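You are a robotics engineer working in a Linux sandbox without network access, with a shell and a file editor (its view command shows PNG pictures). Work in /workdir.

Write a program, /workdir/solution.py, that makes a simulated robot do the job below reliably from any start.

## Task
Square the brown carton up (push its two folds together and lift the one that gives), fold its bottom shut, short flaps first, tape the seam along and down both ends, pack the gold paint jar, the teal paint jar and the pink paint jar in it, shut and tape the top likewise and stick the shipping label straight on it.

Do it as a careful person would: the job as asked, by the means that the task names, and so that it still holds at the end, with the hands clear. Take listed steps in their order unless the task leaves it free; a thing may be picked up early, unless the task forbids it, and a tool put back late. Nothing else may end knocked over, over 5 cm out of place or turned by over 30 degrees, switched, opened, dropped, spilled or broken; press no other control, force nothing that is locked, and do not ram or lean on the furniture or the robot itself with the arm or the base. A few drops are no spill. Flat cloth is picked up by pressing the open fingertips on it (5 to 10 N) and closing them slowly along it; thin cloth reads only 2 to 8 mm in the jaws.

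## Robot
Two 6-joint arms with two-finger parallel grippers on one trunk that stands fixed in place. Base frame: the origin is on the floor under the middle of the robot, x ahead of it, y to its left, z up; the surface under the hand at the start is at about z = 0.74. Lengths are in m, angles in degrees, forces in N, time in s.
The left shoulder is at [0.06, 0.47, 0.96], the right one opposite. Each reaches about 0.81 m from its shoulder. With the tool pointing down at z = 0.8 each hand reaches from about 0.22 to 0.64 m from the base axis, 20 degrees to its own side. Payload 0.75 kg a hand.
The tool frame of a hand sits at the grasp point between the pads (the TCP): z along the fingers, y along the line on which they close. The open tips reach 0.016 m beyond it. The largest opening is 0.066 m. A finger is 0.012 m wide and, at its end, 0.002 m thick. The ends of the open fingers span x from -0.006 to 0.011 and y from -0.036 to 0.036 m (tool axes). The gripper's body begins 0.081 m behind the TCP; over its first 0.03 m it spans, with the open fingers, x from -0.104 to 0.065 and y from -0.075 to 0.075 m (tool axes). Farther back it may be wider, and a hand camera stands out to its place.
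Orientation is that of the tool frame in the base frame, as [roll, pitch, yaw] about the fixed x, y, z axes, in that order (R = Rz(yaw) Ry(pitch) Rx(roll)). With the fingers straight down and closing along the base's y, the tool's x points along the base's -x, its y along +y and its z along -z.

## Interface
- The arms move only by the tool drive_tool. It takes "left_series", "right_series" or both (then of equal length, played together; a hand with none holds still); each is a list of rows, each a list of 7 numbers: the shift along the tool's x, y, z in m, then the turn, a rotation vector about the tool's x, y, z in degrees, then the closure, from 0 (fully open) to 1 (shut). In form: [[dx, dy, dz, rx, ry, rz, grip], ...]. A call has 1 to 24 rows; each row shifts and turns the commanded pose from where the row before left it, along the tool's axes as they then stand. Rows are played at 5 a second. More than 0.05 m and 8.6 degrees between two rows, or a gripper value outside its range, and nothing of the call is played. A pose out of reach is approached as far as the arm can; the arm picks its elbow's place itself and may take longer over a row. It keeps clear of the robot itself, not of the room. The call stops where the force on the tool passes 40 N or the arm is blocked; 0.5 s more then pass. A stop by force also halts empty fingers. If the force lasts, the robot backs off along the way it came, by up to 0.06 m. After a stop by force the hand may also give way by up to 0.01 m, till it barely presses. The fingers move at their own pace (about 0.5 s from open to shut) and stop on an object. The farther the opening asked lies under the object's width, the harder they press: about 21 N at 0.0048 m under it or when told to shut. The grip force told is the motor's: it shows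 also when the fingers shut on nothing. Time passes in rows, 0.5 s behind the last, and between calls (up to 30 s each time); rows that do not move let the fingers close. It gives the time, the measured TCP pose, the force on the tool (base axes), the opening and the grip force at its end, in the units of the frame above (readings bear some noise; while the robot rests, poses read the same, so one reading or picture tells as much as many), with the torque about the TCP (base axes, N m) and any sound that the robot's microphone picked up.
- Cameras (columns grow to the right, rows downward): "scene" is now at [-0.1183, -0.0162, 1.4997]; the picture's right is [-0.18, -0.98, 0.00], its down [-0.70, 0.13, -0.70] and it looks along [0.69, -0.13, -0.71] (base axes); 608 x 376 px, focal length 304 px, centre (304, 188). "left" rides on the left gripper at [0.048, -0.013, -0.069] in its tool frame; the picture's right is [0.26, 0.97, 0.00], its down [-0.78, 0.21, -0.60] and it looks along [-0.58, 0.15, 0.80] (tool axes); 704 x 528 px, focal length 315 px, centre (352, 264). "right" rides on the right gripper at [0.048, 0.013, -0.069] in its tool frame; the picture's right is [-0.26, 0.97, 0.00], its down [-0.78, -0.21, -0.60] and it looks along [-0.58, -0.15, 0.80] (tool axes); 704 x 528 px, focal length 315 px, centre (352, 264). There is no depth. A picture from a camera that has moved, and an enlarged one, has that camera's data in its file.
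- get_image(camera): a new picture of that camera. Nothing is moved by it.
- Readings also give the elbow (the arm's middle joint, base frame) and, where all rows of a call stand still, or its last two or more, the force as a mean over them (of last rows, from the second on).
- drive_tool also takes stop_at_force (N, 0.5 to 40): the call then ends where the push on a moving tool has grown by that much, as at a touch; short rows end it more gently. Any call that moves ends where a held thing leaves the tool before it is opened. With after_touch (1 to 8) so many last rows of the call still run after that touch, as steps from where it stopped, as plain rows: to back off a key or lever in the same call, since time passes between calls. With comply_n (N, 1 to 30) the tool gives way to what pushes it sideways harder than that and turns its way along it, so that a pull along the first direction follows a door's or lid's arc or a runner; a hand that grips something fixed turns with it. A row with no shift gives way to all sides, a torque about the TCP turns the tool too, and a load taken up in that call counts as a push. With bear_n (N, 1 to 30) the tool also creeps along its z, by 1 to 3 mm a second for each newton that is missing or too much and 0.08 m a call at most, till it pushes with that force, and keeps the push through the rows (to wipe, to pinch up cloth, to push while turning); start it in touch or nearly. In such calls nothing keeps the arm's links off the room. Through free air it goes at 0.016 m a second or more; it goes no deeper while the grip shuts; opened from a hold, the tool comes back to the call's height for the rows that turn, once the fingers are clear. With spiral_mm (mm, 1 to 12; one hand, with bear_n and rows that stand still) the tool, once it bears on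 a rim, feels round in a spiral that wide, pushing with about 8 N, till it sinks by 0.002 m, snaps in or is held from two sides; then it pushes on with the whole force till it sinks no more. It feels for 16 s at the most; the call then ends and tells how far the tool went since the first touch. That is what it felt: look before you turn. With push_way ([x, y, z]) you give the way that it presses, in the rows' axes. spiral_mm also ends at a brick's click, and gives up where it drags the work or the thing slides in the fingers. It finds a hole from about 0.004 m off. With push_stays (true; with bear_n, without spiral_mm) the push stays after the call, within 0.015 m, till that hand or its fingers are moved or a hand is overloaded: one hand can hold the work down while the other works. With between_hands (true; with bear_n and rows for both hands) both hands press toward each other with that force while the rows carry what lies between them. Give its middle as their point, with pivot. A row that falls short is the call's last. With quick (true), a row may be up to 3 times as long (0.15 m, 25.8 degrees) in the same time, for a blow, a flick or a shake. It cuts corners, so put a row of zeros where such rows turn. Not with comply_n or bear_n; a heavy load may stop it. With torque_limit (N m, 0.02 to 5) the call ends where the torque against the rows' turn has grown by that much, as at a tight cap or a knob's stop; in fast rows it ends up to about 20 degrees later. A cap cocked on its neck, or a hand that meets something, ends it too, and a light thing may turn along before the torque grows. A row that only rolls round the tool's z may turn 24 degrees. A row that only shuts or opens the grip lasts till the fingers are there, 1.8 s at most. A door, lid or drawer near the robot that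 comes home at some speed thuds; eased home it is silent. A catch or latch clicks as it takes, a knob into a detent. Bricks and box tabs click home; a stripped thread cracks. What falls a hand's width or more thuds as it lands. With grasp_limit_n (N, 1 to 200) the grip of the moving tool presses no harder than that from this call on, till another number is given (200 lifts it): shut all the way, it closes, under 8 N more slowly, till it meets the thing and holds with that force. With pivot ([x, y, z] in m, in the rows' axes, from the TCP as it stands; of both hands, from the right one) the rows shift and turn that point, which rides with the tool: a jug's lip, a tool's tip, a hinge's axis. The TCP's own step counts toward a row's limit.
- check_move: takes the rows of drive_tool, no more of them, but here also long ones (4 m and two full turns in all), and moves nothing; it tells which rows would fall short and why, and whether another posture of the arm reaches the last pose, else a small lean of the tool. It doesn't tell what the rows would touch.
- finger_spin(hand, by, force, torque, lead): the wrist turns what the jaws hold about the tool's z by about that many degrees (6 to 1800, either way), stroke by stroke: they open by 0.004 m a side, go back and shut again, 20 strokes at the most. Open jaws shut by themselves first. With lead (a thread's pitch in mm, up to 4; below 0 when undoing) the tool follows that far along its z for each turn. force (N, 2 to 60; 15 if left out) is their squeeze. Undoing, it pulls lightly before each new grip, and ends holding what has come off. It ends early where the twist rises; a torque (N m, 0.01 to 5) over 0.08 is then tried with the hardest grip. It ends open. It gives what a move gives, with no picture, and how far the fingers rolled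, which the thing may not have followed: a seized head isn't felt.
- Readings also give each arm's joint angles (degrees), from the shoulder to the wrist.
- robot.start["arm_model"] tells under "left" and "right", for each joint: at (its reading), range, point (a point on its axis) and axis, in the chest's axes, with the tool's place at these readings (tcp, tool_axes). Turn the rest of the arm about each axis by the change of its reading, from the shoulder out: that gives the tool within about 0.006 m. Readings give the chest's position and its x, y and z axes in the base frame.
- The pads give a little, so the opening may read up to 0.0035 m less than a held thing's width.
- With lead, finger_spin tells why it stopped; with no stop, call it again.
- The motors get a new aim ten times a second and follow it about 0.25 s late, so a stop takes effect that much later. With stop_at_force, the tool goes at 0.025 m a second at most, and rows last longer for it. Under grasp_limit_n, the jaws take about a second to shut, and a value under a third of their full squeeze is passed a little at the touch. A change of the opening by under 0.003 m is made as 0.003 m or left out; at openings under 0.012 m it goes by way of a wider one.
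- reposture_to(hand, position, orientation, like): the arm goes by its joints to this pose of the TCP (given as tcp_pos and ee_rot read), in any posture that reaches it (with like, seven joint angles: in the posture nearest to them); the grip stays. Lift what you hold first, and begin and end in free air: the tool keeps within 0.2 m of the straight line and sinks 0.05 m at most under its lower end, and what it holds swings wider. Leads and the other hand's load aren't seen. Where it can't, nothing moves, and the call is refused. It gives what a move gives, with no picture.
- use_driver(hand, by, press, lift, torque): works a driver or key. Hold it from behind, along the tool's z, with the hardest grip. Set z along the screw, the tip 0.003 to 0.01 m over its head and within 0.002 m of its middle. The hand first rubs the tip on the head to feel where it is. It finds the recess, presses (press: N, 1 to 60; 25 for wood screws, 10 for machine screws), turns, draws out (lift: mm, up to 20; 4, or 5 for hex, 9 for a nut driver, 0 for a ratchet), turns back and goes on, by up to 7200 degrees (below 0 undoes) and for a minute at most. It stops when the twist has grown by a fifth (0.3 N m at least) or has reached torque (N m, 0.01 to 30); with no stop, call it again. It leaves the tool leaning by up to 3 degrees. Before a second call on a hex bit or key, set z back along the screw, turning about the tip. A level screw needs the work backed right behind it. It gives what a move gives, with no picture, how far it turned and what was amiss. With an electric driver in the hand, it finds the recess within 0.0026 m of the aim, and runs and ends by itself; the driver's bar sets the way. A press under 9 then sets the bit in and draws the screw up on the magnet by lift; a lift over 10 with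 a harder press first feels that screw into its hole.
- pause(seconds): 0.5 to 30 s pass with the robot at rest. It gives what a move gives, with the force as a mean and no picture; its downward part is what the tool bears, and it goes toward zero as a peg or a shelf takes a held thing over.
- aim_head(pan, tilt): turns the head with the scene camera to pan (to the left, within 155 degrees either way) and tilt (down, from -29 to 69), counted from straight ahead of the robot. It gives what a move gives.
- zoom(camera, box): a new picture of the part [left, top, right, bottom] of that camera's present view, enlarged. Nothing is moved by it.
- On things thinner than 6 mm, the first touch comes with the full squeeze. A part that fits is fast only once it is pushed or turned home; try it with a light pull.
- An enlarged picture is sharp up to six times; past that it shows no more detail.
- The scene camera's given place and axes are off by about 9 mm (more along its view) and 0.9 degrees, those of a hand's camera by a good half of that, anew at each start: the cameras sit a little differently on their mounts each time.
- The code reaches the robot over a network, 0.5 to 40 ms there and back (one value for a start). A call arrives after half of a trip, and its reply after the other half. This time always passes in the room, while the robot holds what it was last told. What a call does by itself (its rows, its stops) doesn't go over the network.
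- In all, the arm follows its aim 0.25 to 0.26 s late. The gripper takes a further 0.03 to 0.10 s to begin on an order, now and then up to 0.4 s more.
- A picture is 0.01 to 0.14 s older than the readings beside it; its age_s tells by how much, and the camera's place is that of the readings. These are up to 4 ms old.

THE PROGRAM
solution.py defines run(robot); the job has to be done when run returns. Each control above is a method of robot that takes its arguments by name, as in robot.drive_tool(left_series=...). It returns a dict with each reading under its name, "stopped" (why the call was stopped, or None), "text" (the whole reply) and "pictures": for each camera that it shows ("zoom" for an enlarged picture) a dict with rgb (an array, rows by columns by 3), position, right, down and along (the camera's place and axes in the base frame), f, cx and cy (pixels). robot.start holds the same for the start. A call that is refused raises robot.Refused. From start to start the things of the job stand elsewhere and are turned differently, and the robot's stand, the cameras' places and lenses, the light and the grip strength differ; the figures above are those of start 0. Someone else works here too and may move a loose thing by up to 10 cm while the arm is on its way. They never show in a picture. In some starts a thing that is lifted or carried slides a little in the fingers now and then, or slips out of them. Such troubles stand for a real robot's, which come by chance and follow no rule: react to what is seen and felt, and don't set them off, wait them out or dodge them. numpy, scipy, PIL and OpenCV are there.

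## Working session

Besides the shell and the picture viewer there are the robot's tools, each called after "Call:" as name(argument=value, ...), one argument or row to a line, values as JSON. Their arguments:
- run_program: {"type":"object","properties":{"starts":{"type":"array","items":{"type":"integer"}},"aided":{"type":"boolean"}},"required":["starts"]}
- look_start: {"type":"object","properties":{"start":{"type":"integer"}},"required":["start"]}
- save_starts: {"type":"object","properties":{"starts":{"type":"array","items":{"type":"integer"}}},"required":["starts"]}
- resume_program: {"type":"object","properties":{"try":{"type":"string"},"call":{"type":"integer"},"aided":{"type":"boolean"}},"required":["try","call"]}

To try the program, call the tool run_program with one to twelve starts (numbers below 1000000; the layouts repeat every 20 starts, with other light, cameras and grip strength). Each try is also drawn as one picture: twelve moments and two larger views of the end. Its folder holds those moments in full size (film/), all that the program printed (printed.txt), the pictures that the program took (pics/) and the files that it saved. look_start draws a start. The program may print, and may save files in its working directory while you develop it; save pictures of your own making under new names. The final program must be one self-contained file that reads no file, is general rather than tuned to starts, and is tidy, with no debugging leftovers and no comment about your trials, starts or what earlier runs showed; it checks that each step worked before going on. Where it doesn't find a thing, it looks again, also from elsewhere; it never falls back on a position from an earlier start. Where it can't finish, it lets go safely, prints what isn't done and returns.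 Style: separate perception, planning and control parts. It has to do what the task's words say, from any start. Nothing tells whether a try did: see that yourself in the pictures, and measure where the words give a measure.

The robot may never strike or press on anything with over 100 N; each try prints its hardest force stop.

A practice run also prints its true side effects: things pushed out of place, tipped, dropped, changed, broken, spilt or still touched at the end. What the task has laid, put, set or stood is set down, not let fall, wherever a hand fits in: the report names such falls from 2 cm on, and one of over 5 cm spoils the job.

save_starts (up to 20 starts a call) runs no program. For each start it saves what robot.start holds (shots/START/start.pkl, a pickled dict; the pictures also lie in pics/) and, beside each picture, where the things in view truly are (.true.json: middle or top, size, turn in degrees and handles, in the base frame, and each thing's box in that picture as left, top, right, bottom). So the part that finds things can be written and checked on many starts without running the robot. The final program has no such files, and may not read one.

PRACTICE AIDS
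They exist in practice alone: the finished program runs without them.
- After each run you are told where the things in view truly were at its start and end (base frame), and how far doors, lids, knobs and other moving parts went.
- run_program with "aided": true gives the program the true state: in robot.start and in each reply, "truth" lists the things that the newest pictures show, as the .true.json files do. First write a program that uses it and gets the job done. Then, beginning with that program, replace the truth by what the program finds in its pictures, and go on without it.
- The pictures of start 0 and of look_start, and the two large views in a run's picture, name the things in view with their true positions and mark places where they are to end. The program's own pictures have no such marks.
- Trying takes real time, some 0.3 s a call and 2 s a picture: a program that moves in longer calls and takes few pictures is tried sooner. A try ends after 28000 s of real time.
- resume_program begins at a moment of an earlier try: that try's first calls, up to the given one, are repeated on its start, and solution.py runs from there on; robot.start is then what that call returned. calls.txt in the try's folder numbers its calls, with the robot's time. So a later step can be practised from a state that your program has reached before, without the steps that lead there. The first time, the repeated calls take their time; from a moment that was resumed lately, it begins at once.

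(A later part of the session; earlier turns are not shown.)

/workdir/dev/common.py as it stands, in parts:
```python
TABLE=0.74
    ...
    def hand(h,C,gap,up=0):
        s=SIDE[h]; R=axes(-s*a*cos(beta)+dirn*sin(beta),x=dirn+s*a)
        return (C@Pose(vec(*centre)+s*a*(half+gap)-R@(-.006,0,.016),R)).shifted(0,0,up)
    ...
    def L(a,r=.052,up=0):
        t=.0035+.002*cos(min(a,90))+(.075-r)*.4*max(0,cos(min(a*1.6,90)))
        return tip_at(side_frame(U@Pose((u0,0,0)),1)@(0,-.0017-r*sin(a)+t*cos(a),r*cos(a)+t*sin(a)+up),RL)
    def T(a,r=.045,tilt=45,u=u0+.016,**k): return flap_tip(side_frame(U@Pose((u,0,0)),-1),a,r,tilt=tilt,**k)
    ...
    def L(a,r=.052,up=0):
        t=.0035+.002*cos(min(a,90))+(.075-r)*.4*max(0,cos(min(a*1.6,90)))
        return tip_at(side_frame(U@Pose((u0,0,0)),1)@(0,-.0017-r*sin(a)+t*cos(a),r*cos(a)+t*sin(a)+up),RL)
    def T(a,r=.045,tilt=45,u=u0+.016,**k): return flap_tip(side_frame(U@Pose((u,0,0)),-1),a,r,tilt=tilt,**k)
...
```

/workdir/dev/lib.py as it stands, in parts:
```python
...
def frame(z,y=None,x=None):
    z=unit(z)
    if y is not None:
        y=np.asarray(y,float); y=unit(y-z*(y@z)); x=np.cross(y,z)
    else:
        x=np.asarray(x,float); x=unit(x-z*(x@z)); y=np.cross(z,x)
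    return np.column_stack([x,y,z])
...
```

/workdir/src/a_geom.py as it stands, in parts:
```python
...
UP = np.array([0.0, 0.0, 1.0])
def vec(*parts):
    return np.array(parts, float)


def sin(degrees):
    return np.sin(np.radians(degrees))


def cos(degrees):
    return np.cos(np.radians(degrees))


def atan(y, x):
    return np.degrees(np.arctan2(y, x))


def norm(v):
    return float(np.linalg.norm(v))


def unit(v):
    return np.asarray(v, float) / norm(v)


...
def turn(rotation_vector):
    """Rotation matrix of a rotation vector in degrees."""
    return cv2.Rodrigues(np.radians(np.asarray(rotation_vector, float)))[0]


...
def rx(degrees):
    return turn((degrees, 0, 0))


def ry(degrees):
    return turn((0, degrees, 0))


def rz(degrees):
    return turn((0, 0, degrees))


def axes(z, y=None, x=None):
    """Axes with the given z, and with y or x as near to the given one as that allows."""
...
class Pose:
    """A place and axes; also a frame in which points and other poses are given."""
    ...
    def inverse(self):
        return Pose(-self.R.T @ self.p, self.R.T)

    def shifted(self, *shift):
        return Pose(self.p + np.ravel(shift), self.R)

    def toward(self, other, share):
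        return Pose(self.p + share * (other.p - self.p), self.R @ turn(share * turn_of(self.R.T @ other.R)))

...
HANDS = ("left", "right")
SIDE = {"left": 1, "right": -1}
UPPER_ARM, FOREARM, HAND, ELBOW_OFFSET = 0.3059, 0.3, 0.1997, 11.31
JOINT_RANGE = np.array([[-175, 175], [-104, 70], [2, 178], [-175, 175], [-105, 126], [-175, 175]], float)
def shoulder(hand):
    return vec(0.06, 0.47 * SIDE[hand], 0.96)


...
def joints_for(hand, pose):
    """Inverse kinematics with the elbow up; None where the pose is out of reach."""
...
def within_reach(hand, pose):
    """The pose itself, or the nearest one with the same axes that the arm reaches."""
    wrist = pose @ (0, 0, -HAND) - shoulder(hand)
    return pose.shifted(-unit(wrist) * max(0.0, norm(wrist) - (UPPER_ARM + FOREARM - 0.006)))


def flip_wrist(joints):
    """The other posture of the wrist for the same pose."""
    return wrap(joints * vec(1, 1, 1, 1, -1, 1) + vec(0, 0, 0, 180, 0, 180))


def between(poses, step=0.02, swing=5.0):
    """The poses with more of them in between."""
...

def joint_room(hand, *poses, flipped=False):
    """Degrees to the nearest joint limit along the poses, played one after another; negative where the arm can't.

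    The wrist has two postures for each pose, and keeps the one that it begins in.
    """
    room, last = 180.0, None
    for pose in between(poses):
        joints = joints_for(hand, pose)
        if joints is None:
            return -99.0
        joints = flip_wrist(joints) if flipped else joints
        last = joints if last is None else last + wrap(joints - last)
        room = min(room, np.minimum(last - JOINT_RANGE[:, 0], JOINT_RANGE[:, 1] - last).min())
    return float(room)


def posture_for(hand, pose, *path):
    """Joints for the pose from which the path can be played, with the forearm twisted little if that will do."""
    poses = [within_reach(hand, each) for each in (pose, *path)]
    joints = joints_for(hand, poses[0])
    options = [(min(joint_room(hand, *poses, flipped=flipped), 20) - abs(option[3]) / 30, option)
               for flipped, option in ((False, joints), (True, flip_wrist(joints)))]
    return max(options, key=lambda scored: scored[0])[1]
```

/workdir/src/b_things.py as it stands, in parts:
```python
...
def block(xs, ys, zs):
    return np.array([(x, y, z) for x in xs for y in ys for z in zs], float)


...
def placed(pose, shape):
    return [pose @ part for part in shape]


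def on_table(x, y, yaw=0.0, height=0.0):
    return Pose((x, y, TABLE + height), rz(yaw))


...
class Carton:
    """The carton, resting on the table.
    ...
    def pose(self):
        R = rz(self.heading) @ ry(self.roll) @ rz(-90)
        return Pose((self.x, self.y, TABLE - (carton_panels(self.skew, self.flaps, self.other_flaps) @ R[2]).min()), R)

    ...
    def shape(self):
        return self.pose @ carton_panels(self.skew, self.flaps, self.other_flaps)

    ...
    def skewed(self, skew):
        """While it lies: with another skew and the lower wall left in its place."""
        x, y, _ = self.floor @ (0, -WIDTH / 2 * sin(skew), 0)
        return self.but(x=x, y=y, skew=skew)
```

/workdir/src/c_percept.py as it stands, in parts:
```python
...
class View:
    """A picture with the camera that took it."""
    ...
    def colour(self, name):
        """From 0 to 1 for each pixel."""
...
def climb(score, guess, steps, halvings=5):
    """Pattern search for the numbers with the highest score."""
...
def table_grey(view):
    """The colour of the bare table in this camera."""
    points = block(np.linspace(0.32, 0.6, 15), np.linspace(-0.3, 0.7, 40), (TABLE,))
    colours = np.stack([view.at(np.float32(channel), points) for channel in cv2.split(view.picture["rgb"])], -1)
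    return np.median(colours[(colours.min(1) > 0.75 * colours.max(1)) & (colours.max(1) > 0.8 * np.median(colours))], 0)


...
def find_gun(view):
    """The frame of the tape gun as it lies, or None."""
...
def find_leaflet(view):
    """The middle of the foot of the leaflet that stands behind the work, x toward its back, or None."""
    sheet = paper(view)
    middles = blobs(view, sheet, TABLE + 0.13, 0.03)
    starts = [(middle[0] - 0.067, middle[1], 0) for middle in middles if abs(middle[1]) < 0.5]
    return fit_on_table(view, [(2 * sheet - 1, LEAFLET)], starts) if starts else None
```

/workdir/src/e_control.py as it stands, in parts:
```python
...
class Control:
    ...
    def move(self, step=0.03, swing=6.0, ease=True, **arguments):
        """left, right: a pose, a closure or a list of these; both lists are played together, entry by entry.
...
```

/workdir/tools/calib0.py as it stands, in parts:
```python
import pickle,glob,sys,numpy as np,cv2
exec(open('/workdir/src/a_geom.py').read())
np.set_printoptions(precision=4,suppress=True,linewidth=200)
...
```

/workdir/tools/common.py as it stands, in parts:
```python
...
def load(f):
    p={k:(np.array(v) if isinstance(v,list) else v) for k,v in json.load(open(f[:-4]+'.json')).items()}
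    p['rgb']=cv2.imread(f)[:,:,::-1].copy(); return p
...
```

```bash
cd /workdir && cat > src/d_plan.py <<'E'
# =====================================================================================================
# Planning
# =====================================================================================================

DOWN = axes(-UP, y=(0, 1, 0))
FINGERTIP = vec(0.002, 0, 0.016)


def aimed(azimuth, tilt):
    """Fingers down, and tilted to point toward the azimuth."""
    return rz(azimuth) @ ry(-tilt) @ DOWN


def tip_at(point, R):
    """The tool's pose that puts the middle of the fingertips at the point."""
    return Pose(np.asarray(point) - R @ FINGERTIP, R)


def bearing(hand, point):
    return atan(*(point - shoulder(hand))[1::-1])


def stretch(hand, pose):
    return norm(pose @ (0, 0, -HAND) - shoulder(hand))


def eased(hand, pose, limit=0.58):
    """The pose, leant about the fingertips toward the shoulder as far as the arm's reach needs it."""
    tip = pose @ FINGERTIP
    axis = unit(np.cross(-pose.R[:, 2], shoulder(hand) - tip))
    leant = (tip_at(tip, turn(degrees * axis) @ pose.R) for degrees in range(0, 46, 3))
    return min(leant, key=lambda each: max(stretch(hand, each), limit))


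# ----- where the hands go at the carton ---------------------------------------------------------------

FOLD_TILT = {"left": 36, "right": 33}


def at_fold(floor, hand, y, z, tilt=None, x=-0.005):
    """The shut fingers beside the lying carton, their thin edge along its fold."""
    tilt = FOLD_TILT[hand] if tilt is None else tilt
    return floor @ tip_at((x, y, z), axes((0, -SIDE[hand] * sin(tilt), -cos(tilt)), x=(-1, 0, 0)))


def fold_y(hand):
    return LENGTH / 2 if hand == "left" else -LENGTH / 2 - WIDTH


def beside_fold(flat, hand, gap, z, tilt, x):
    return at_fold(flat.floor, hand, fold_y(hand) + SIDE[hand] * gap, z, tilt, x)


def on_arc(floor, angle, push=0.0, inward=0.0, z=0.007):
    """The right hand in the fold that rises."""
    radius = WIDTH - inward
    return at_fold(floor, "right", -LENGTH / 2 - 0.002 - radius * cos(angle) + push, z + radius * sin(angle))


def raising(floor, angle, along, z=0.0):
    """The left hand in its fold, which it lifts along the wall's slope."""
    point = LENGTH / 2 + 0.0015 - along * cos(angle) + 0.002 * sin(angle), z + along * sin(angle)
    return at_fold(floor, "left", *point, tilt=np.interp(along, (0, 0.015, 0.035, 0.06), (36, 42, 50, 58)))


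def pinch(carton, hand, out=0.0, back=0.0, tilt=None, slant=0.0, deep=0.02):
    """The grip on the edge of a short flap that is bent out."""
    s, tilt = SIDE[hand], out if tilt is None else tilt
    edge = carton.hinge("short", hand) @ Pose((0, 0, 0), rx(-out)) @ Pose((0, 0, FLAP), rx(out - tilt))
    z = vec(-s * sin(slant), 0, -cos(slant))
    return edge @ Pose((0, 0, -deep) - back * z, axes(z, y=(0, s, 0)))


def lying_pinch(carton, hand, slant, out, back=0.0, lift=0.0):
    """The same grip for standing the carton up: it is taken from above, and as if the carton were square."""
    level = (carton.pose @ carton.but(skew=0.0).pose.inverse()).shifted(0, 0, lift)
    return level @ pinch(carton.but(skew=0.0), hand, out, back, slant=slant, deep=0.018)


def turning(first, last, count=6):
    return [first.toward(last, k / count) for k in range(count + 1)]


def behind_flap(carton, kind, hand, angle, radius, slack, up=0.0):
    """The point behind a flap that is folded in by the angle, in its hinge's frame."""
    off = CARD + slack * cos(min(angle, 90))
    return vec(0, -CARD / 2 - radius * sin(angle) + off * cos(angle), radius * cos(angle) + off * sin(angle) + up)


def push_short(carton, hand, angle, radius=0.052, up=0.0):
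    R = axes((0, -sin(25), -cos(25)), x=(0, -1, 0))
    point = behind_flap(carton, "short", hand, angle, radius, 0.006, up)
    return carton.hinge("short", hand) @ Pose(point - R @ (0, 0, FINGERTIP[2]), R)


def crimp(carton, hand, y, z):
    """The open jaws astride the short wall and its flap."""
    return carton.hinge("short", hand) @ tip_at((-0.018, y, z), axes((-sin(12), 0, -cos(12)), x=(1, 0, 0)))


HOLD_AT = -0.045


def on_seam(carton, across, z):
    """The left hand over the seam, its jaws across it."""
    rim = carton.rim
    R = eased("left", tip_at(rim @ (HOLD_AT, 0, -0.013), aimed(rim.yaw - 22, 30)), 0.575).R
    return tip_at(rim @ (HOLD_AT, across, z), R)


def push_long(carton, hand, angle, radius=None, up=0.0):
    hinge = carton.hinge("long", hand)
    if hand == "left":
        radius = 0.052 if radius is None else radius
        slack = 0.002 + (FLAP - radius) * 0.4 * cos(min(angle * 1.6, 90)) / max(cos(angle), 0.3)
        point = behind_flap(carton, "long", hand, angle, radius, slack, up)
        return tip_at(hinge @ (point + (HOLD_AT, 0, 0)), on_seam(carton, 0, 0).R)
    point = behind_flap(carton, "long", hand, angle, 0.045 if radius is None else radius, 0.004, up)
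    return hinge @ tip_at(point - (HOLD_AT + 0.016, 0, 0), rz(28) @ axes((0, -sin(41), -cos(41)), x=(1, 0, 0)))


def beside_seam(carton, along, across, z):
    """The left hand on its flap, leaning out of the tape gun's way."""
    return carton.rim @ tip_at((along, across, z), rx(-45) @ aimed(0, 10))


def hug(carton, hand, first, last, gap, lift=0.0):
    """The open fingertips on a short wall, set for a move from the first carton to the last."""
    out = vec(-SIDE[hand], 0, 0)
    down = unit(-first.pose.R[2] - last.pose.R[2])
    R = axes(down * sin(42) - out * cos(42), x=down + out)
    middle = vec(0, 0, 0.008 if first.roll == LYING else 0)
    return (carton.pose @ Pose(middle + out * (LENGTH / 2 + CARD + gap) - R @ (-0.006, 0, 0.016), R)).shifted(0, 0, lift)


# ----- the jars ---------------------------------------------------------------------------------------

JAR_GRIP = 0.061
# Where each jar is let down and where it ends, along and across the seam, and the hand's azimuth and tilt.
BERTHS = (((0, 0.036), (-0.002, 0.053), 0, 15), ((0, -0.036), (-0.002, -0.053), 180, 15), ((0.024, 0), (0.006, 0), 180, 8))


def jar_grip(foot, azimuth, tilt, up=0.0):
    return Pose(foot + (JAR_GRIP + up) * UP, aimed(azimuth, tilt))


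def tilt_for(hand, *feet):
    """The least tilt with which the hand reaches jars at these places."""
    return min(range(0, 46, 5), key=lambda tilt: max(
        0.575, *(stretch(hand, jar_grip(foot, bearing(hand, foot), tilt, up)) for foot in feet for up in (0, 0.09))))


def in_berth(carton, berth, spot, up):
    floor = carton.pose @ (*spot, 0)
    return jar_grip(vec(*floor[:2], TABLE + CARD), carton.heading + berth[2], berth[3], up)


# ----- the tape gun -----------------------------------------------------------------------------------

def handle_grip(pitch, along=-0.197, across=0.0315, up=-0.006):
    """The tool in the gun's frame."""
    return Pose((along, across, up), axes((sin(pitch), 0, -cos(pitch)), y=(0, -1, 0)))


# The gun is taken at 35 degrees, and swings down in the jaws till it rests against the hand.
TAKING_GRIP, WORKING_GRIP = handle_grip(35), handle_grip(49, -0.205, 0.035, -0.008)


def gun_pickup(gun):
    """The ways down to the handle, up with the gun on its nose, and round till its roll faces the work."""
    grip = gun @ TAKING_GRIP.p
    yaw = max(gun.yaw, bearing("right", grip) + 16)

    def at(pitch, swing=0.0, up=0.0, lag=0.0):
        nose = rz(yaw + swing) @ ry(pitch) @ (vec(0.012, 0.0315, -GUN_AXIS_HEIGHT) - TAKING_GRIP.p)
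        return Pose((*grip[:2], TABLE - nose[2] + up), rz(yaw + swing) @ ry(lag) @ TAKING_GRIP.R)

    return ([at(0, up=0.065), at(0)], [at(pitch, pitch / 2) for pitch in (10, 20, 30, 34)],
            [at(pitch, swing, up, pitch - 26) for pitch, swing, up in
             ((50, 35, 0.05), (65, 70, 0.1), (65, 100, 0.14), (65, 130, 0.14))])


def roller_at(carton, along, z, lean, across=0.0):
    """The gun's frame with the roller over the seam; the handle leans toward the robot."""
    return carton.rim @ Pose((along, across, z), ry(-lean) @ np.column_stack([(0, 0, -1), (1, 0, 0), (0, -1, 0)]))


TAPE_ROUTE = ((0.17, 0.03, -10), (0.15, -0.025, -25), (0.11, -0.025, -25), (0.1, 0.035, 8), (0.1, 0.01, 8),
              (-0.095, 0.01, 8), (-0.138, 0.025, 50), (-0.135, -0.015, 68), (-0.12, -0.045, 66), (-0.16, 0.06, 15))


# ----- the label --------------------------------------------------------------------------------------

LABEL_PINCH = -0.04


def label_grip(label, tilt, along=0.0, up=0.0, back=0.0, azimuth=0.0):
    """The jaws above and below the label's near end."""
    R = rz(azimuth) @ ry(tilt) @ axes((1, 0, 0), y=UP)
    return label @ Pose(vec(LABEL_PINCH + along, 0, up) - R @ (FINGERTIP + (0, 0, back)), R)


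def label_place(carton):
    """On the left half of the top, lying along the seam."""
    return carton.rim @ Pose((0, 0.031, 0.002))


def on_label(label, along, across, z):
    return label @ tip_at((along, across, z), rz(135) @ aimed(0, 25))


# ----- room to move -----------------------------------------------------------------------------------

# Balls (x, y, z, radius) that fill a hand, in its tool frame, and the tape gun, in its own.
HAND_BALLS = np.array([(0, 0.057, -0.092, 0.02), (0, -0.057, -0.092, 0.02), (0, 0.025, -0.098, 0.028),
                       (0, -0.025, -0.098, 0.028), (-0.082, 0, -0.108, 0.03), (-0.045, 0, -0.11, 0.026),
                       (0.052, 0.013, -0.072, 0.014), (0.052, -0.013, -0.072, 0.014), (0, 0, -0.14, 0.035),
                       (0, 0, -0.2, 0.045), (0.002, 0, -0.045, 0.022), (0.002, 0, -0.015, 0.012), (0.002, 0, 0.01, 0.004)])
GUN_BALLS = np.array([(-0.108 + 0.028 * cos(a), 0.06 + 0.028 * sin(a), 0, 0.031) for a in range(0, 360, 60)]
                     + [(x, 0.033, 0, 0.019) for x in (-0.18, -0.23, -0.275)] + [(0, 0, z, 0.015) for z in (-0.015, 0.015)])


def balls_at(pose, balls):
    return np.column_stack([pose @ balls[:, :3], balls[:, 3]])


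def arm_balls(hand, pose, joints):
    """The hand and the forearm."""
    wrist = pose @ (0, 0, -HAND)
    elbow = shoulder(hand) + rz(-SIDE[hand] * joints[0]) @ ry(joints[1] + ELBOW_OFFSET) @ UP * UPPER_ARM
    forearm = [(*(wrist + share * (elbow - wrist)), 0.035) for share in (0.25, 0.5)]
    return np.vstack([balls_at(pose, HAND_BALLS), forearm])


def carton_balls(carton):
    corners = carton.shape[:, [0, 1, 4, 5]]
    points = np.concatenate([corners, (corners + corners[:, [2, 3, 0, 1]]) / 2]).reshape(-1, 3)
    return np.column_stack([points, np.zeros(len(points))])


def shortfall(have, comfortable):
    return np.maximum(0.0, 1 - have / comfortable) ** 2


class Room:
    """What stands about on the table, as columns, and how hard it makes a move."""

    CELL, CORNER, CELLS = 0.008, vec(0.0, -0.9, TABLE), (110, 230, 40)

    def __init__(self, shape, table_edge):
        self.table_edge = table_edge
        heights = np.zeros(self.CELLS[:2], np.float32)
        for part in sorted(PLATE + list(shape), key=lambda part: part[:, 2].max()):
            corners = np.int32((part[:, 1::-1] - self.CORNER[1::-1]) / self.CELL * 16)
            cv2.fillConvexPoly(heights, cv2.convexHull(corners), part[:, 2].max() - TABLE, cv2.LINE_8, 4)
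        solid = np.arange(self.CELLS[2]) * self.CELL < heights[..., None]
        self.distance = (ndimage.distance_transform_edt(~solid) - ndimage.distance_transform_edt(solid)) * self.CELL

    def gap(self, balls):
        cells = ((balls[:, :3] - self.CORNER) / self.CELL).T
        return (ndimage.map_coordinates(self.distance, cells, order=1, mode="nearest") - balls[:, 3]).min()

    def carton_strain(self, *cartons):
        """About 1 where the carton touches something or comes near to falling off the table."""
        return max(shortfall(self.gap(carton_balls(carton)), 0.025) + shortfall(carton.x - self.table_edge - 0.065, 0.025)
                   for carton in cartons)

    def strain(self, hand, poses, grip=None, comfortable=0.025):
        """About 1 where the arm, going through the poses, touches something or is at the end of its reach or a joint."""
        reachable = [within_reach(hand, pose) for pose in poses]
        joints = np.array([joints_for(hand, pose) for pose in reachable])
        balls = [arm_balls(hand, pose, angles) for pose, angles in zip(poses, joints)]
        balls += [balls_at(pose @ grip.inverse(), GUN_BALLS) for pose in poses if grip is not None]
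        return (shortfall(self.gap(np.vstack(balls)), comfortable)
                + shortfall(0.602 - max(stretch(hand, pose) for pose in poses), 0.025)
                + shortfall(max(joint_spare(wrist_kept(joints, flipped)) for flipped in (False, True)), 12))

    def both(self, way):
        return sum(self.strain(hand, way(hand)) for hand in HANDS)


def easiest(strain, usual, steps):
    """The numbers near the usual ones with the least strain."""
    def score(x):
        return -strain(x) - 0.004 * np.sum(((x - usual) / steps) ** 2)

    return climb(score, usual, steps, 2)[0]


# ----- the places at which the carton is worked on ----------------------------------------------------

LEANING_SKEW = 33.0
OVERBENT_SKEW = -50.0


def opening_strain(room, flat, slant):
    floor, leaning = flat.floor, flat.skewed(LEANING_SKEW)
    ways = {"left": [beside_fold(flat, "left", 0.018, 0, None, -0.005), raising(floor, 80, 0.035), raising(floor, 115, 0.06)],
            "right": [beside_fold(flat, "right", 0.018, 0, None, -0.005), on_arc(floor, 60), on_arc(floor, 115)]}
    return (room.carton_strain(flat, flat.skewed(-26.0)) + room.both(ways.get)
            + room.both(lambda hand: [lying_pinch(leaning, hand, slant, 8, 0.035), lying_pinch(leaning, hand, slant, 25)]))


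def plan_opening(room, flat):
    """Where the flat carton is opened."""
    best = easiest(lambda x: opening_strain(room, flat.at(x), x[3]), vec(0.39, flat.y, 0, 45), vec(0.015, 0.04, 5, 5))
    return flat.at(best)


def slide_strain(room, flat, goal, grip):
    return sum(room.strain(hand, [beside_fold(carton, hand, 0.014, z, tilt, grip[2]) for carton in (flat, goal) for z in (0, 0.05)],
                           comfortable=0.015) for hand, tilt in zip(HANDS, grip))


def plan_slide(room, flat, goal):
    """The two hands' tilts and their place along the folds."""
    return easiest(lambda x: slide_strain(room, flat, goal, x) + shortfall(0.1 - abs(x[2]), 0.03), vec(15, 15, 0), vec(5, 5, 0.02))


def standing_strain(room, lying, standing, slant):
    way = turning(lying, standing, 3)
    return (room.carton_strain(*way, standing.but(skew=OVERBENT_SKEW))
            + room.both(lambda hand: [lying_pinch(lying, hand, slant, 8, 0.035)]
                        + [lying_pinch(each, hand, slant, 25, lift=0.024 * (each is not way[0])) for each in way]
                        + [lying_pinch(standing, hand, slant, 10, 0.045)])
            + room.both(lambda hand: [pinch(standing, hand, 7, 0.045, 12), pinch(standing.but(skew=OVERBENT_SKEW), hand, 12)]))


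def plan_standing(room, lying):
    """Where the lying carton is stood up, and the hands' slant for it."""
    standing = lying.but(roll=STANDING)
    best = easiest(lambda x: standing_strain(room, lying, standing.at(x), x[3]), vec(0.38, 0, 0, 45), vec(0.015, 0.04, 6, 4))
    return standing.at(best), best[3]


def taping_strain(room, carton):
    shut = carton.but(flaps=FLAPS_SHUT)
    left = [on_seam(shut, 0, -0.013), push_long(carton, "left", -30, 0.07, 0.03), beside_seam(shut, 0, 0.05, 0)]
    right = [push_long(carton, "right", -30, 0.07, 0.03), push_long(carton, "right", 90)]
    return (room.carton_strain(carton) + room.strain("left", left) + room.strain("right", right)
            + room.strain("right", [roller_at(shut, *point) @ WORKING_GRIP for point in TAPE_ROUTE], WORKING_GRIP)
            + room.both(lambda hand: [pinch(carton, hand, 10, 0.045)])
            + room.both(lambda hand: [push_short(carton, hand, -25, 0.06), push_short(carton, hand, 97)])
            + room.both(lambda hand: [crimp(carton, hand, -0.015, z) for z in (0.055, -0.025)]))


def hug_strain(room, first, last):
    way = turning(first, last, 2)
    return room.carton_strain(*way) + room.both(
        lambda hand: [hug(way[0], hand, first, last, 0.035), hug(way[1], hand, first, last, 0, 0.022),
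                      hug(way[2], hand, first, last, 0.035)])


def lying_after(taped):
    """The carton with its taped end up, told from its open end."""
    return taped.but(roll=UPSIDE_DOWN, flaps=FLAPS_OPEN, other_flaps=FLAPS_SHUT)


def plan_taping(room, carton):
    """Where the standing carton is shut and taped."""
    def strain(x):
        upside_down = lying_after(carton.at(x))
        turned = upside_down.but(roll=LYING)
        tipping = room.both(lambda hand: [hug(upside_down, hand, upside_down, turned, 0.035)])
        return taping_strain(room, carton.at(x)) + (tipping if carton.other_flaps == FLAPS_OPEN else 0)

    return carton.at(easiest(strain, vec(0.385, -0.11, 52), vec(0.015, 0.03, 5)))


def packing_strain(room, carton):
    berths = sum(room.strain("left", [in_berth(carton, berth, berth[0], 0.19), in_berth(carton, berth, berth[1], 0)])
                 for berth in BERTHS)
    return berths + room.both(lambda hand: [pinch(carton, hand, 10, 0.045)])


def plan_hug(room, carton):
    """Where the next quarter turn of the carton ends."""
    turned = carton.but(roll=carton.roll + 90)
    upright = carton.but(roll=STANDING)

    def strain(x):
        if turned.roll == STANDING:
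            return hug_strain(room, carton, turned.at(x)) + packing_strain(room, turned.at(x))
        return hug_strain(room, carton, turned.at(x)) + hug_strain(room, turned.at(x), upright.at(x))

    usual = vec(0.385, 0.02, 0) if turned.roll == STANDING else vec(0.4, -0.03, 10)
    return turned.at(easiest(strain, usual, vec(0.015, 0.04, 8)))


def label_route(label, tilt, azimuth):
    return [label_grip(label, tilt, back=0.04, azimuth=azimuth), label_grip(label, tilt, azimuth=azimuth),
            label_grip(label, tilt, -0.06, 0.04, azimuth=azimuth)]


def plan_label(room, label):
    """The hand's tilt and azimuth for taking the label, and the strain of it."""
    def strain(x):
        return room.strain("left", label_route(label, *x), comfortable=0.015)

    best = easiest(strain, vec(15, 0), vec(3, 4))
    return best, strain(best)
E
python3 - <<'E'
s=open('/workdir/src/a_geom.py').read()
a=s.index('def joint_room('); b=s.index('def posture_for')
s=s[:a]+'''def wrist_kept(joints, flipped):
    """The joints along a way as the arm takes them: the wrist has two postures, and keeps the one that it begins in."""
    return np.unwrap(flip_wrist(joints) if flipped else joints, period=360, axis=0)


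def joint_spare(joints):
    return float(np.minimum(joints - JOINT_RANGE[:, 0], JOINT_RANGE[:, 1] - joints).min())


def joint_room(hand, *poses, flipped=False):
    """Degrees to the nearest joint limit along the poses; negative where the arm can't take them one after another."""
    joints = np.array([joints_for(hand, within_reach(hand, pose)) for pose in between(poses)])
    return joint_spare(wrist_kept(joints, flipped))


'''+s[b:]
open('/workdir/src/a_geom.py','w').write(s)
s=open('/workdir/src/c_percept.py').read()
s+='''

def find_table_edge(view):
    """How far ahead the table begins."""
    xs = np.arange(0.2, 0.36, 0.004)
    top = np.maximum(view.colour("grey"), view.colour("white"))
    bare = np.array([np.quantile(view.at(top, block((x,), np.linspace(-0.45, 0.45, 60), (TABLE,))), 0.8) for x in xs])
    return xs[np.flatnonzero(np.r_[True, bare[1:] < 0.7])[-1]]
'''
open('/workdir/src/c_percept.py','w').write(s)
E
cat > tools/study.py <<'E'
from pt import *
exec(open('/workdir/src/d_plan.py').read())
import json
np.set_printoptions(precision=3,suppress=True,linewidth=220)
def layout(s):
    st=pickle.load(open(f'/workdir/shots/{s}/start.pkl','rb')); p=st['pictures']['scene']; V=View(p); V=View(p,grey=table_grey(V)); T={}
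    for f in glob.glob(f'/workdir/shots/{s}/pics/*.true.json'):
        for t in json.load(open(f))['things']: T[t['name']]=t
    dx,dy=np.round(np.array(T['purple t-shirt']['centre'][:2])-(.349,.253),2) if 'purple t-shirt' in T else (0,0)
    t=T['shipping label']; label=Pose(t['centre'],rz(t['yaw']+90))
    if 'carton leaflet' in T: t=T['carton leaflet']; leaf=on_table(*t['centre'][:2],t['yaw']+91.5)@Pose((-.079,0,0))
    else: leaf=find_leaflet(V)
    t=T['brown carton inside']; f=on_table(*t['top'][:2],t['yaw']+90)@(.042,-.075,0); flat=Carton(f[0],f[1],t['yaw']+90,LYING,FLAT_SKEW)
    gun=find_gun(V); 
    if gun is None: print('no gun',s); gun=on_table(.53+dx,-.63+dy,10,.029)
    shirts=[np.array([(.276,.334,0),(.246,.199,0),(.409,.165,0),(.397,.361,0)])+(dx,dy,.79),block((.52+dx,.68+dx),(.19+dy,.35+dy),(.795,))]
    return dict(V=V,T=T,dx=dx,dy=dy,label=label,leaf=leaf,flat=flat,gun=gun,fixed=shirts+placed(label,FEEDER)+placed(leaf,LEAFLET_BULK),edge=.19+dx)
if __name__=='__main__':
  for s in (map(int,sys.argv[1:]) if sys.argv[1:] else range(20)):
    t0=time.time(); L=layout(s); room=Room(L['fixed']+placed(L['gun'],GUN),L['edge']); free=Room(L['fixed'],L['edge']); f=lambda c:np.round(c.place,3).tolist(); r=lambda x:round(float(x),2)
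    goal=plan_opening(room,L['flat']); grip=plan_slide(room,L['flat'],goal); lying=goal.skewed(33.); st,slant=plan_standing(room,lying)
    t1=plan_taping(room,st.but(skew=0.)); u=lying_after(t1); h1=plan_hug(room,u); h2=plan_hug(room,h1); t2=plan_taping(room,h2)
    shut=t2.but(flaps=FLAPS_SHUT); lg,ls=plan_label(Room(L['fixed'][:2]+L['fixed'][3:]+[shut.shape.reshape(-1,3)],L['edge']),L['label'])
    print(s,(L['dx'].item(),L['dy'].item()),'edge',r(find_table_edge(L['V'])),'flat',f(L['flat']),'gun',L['gun'].p[:2],r(L['gun'].yaw),'\n   slide',grip,r(slide_strain(room,L['flat'],goal,grip)),'open',f(goal),r(opening_strain(room,goal,slant)),'stand',f(st),slant,r(standing_strain(room,lying,st,slant)),
      '\n   tape',f(t1),r(taping_strain(room,t1)),'h1',f(h1),r(hug_strain(room,u,h1)),'h2',f(h2),r(hug_strain(room,h1,h2)),r(packing_strain(room,h2)),'tape',f(t2),r(taping_strain(room,t2)),'label',lg,r(ls),round(time.time()-t0))
E
cd tools; (python3 study.py 0 1 2 3 4 > /tmp/s1.txt 2>&1 & python3 study.py 7 10 15 19 > /tmp/s2.txt 2>&1; wait); cat /tmp/s1.txt /tmp/s2.txt
```

```text
0 (0.0, 0.0) edge 0.22 flat [0.306, -0.272, 3.0] gun [ 0.537 -0.64 ] 14.5 
   slide [15. 15.  0.] 0.0 open [0.382, -0.202, 7.5] 1.64 stand [0.267, 0.01, -7.5] 55.0 4.67 
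   tape [0.348, -0.095, 53.25] 0.0 h1 [0.392, -0.09, -6.0] 0.01 h2 [0.302, 0.04, -4.0] 1.04 0.0 tape [0.359, -0.118, 48.25] 0.11 label [31.5 -7. ] 0.01 7
1 (0.05, 0.05) edge 0.24 flat [0.398, -0.297, -9.0] gun [ 0.574 -0.598] 5.75 
   slide [28.75 15.   -0.07] 0.01 open [0.413, -0.187, -6.25] 0.53 stand [0.324, 0.0, 0.0] 46.0 0.88 
   tape [0.348, -0.095, 53.25] 0.0 h1 [0.4, -0.07, 6.0] 0.01 h2 [0.362, 0.08, -2.0] 1.04 0.0 tape [0.385, -0.103, 52.0] 0.0 label [18. -4.] 0.0 6
2 (0.0, 0.05) edge 0.22 flat [0.378, -0.25, 0.0] gun [ 0.561 -0.576] 10.0 
   slide [16.25 15.    0.  ] 0.0 open [0.352, -0.22, -1.25] 1.29 stand [0.271, 0.0, 0.0] 63.0 2.53 
   tape [0.348, -0.095, 53.25] 0.0 h1 [0.4, -0.07, 10.0] 0.01 h2 [0.332, 0.06, -20.0] 0.36 0.0 tape [0.37, -0.072, 54.5] 0.1 label [31.5 -3. ] 0.01 6
Traceback (most recent call last):
  File "/workdir/tools/study.py", line 20, in <module>
    t0=time.time(); L=layout(s); room=Room(L['fixed']+placed(L['gun'],GUN),L['edge']); free=Room(L['fixed'],L['edge']); f=lambda c:np.round(c.place,3).tolist(); r=lambda x:round(float(x),2)
                      ~~~~~~^^^
  File "/workdir/tools/study.py", line 17, in layout
    return dict(V=V,T=T,dx=dx,dy=dy,label=label,leaf=leaf,flat=flat,gun=gun,fixed=shirts+placed(label,FEEDER)+placed(leaf,LEAFLET_BULK),edge=.19+dx)
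                                                                                                              ~~~~~~^^^^^^^^^^^^^^^^^^^
  File "<string>", line 21, in placed
ValueError: matmul: Input operand 0 does not have enough dimensions (has 0, gufunc core with signature (n?,k),(k,m?)->(n?,m?) requires 1)
7 (0.0, 0.0) edge 0.22 flat [0.369, -0.238, -10.0] gun [ 0.619 -0.683] -4.0 
   slide [16.25 15.   -0.02] 0.0 open [0.394, -0.248, 2.5] 1.0 stand [0.275, 0.0, -7.5] 47.0 2.14 
   tape [0.348, -0.095, 53.25] 0.0 h1 [0.396, -0.12, 8.0] 0.01 h2 [0.302, 0.04, -4.0] 1.04 0.0 tape [0.359, -0.118, 48.25] 0.11 label [31.5  0. ] 0.0 7
Traceback (most recent call last):
  File "/workdir/tools/study.py", line 20, in <module>
    t0=time.time(); L=layout(s); room=Room(L['fixed']+placed(L['gun'],GUN),L['edge']); free=Room(L['fixed'],L['edge']); f=lambda c:np.round(c.place,3).tolist(); r=lambda x:round(float(x),2)
                      ~~~~~~^^^
  File "/workdir/tools/study.py", line 17, in layout
    return dict(V=V,T=T,dx=dx,dy=dy,label=label,leaf=leaf,flat=flat,gun=gun,fixed=shirts+placed(label,FEEDER)+placed(leaf,LEAFLET_BULK),edge=.19+dx)
                                                                                                              ~~~~~~^^^^^^^^^^^^^^^^^^^
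  File "<string>", line 21, in placed
ValueError: matmul: Input operand 0 does not have enough dimensions (has 0, gufunc core with signature (n?,k),(k,m?)->(n?,m?) requires 1)
```

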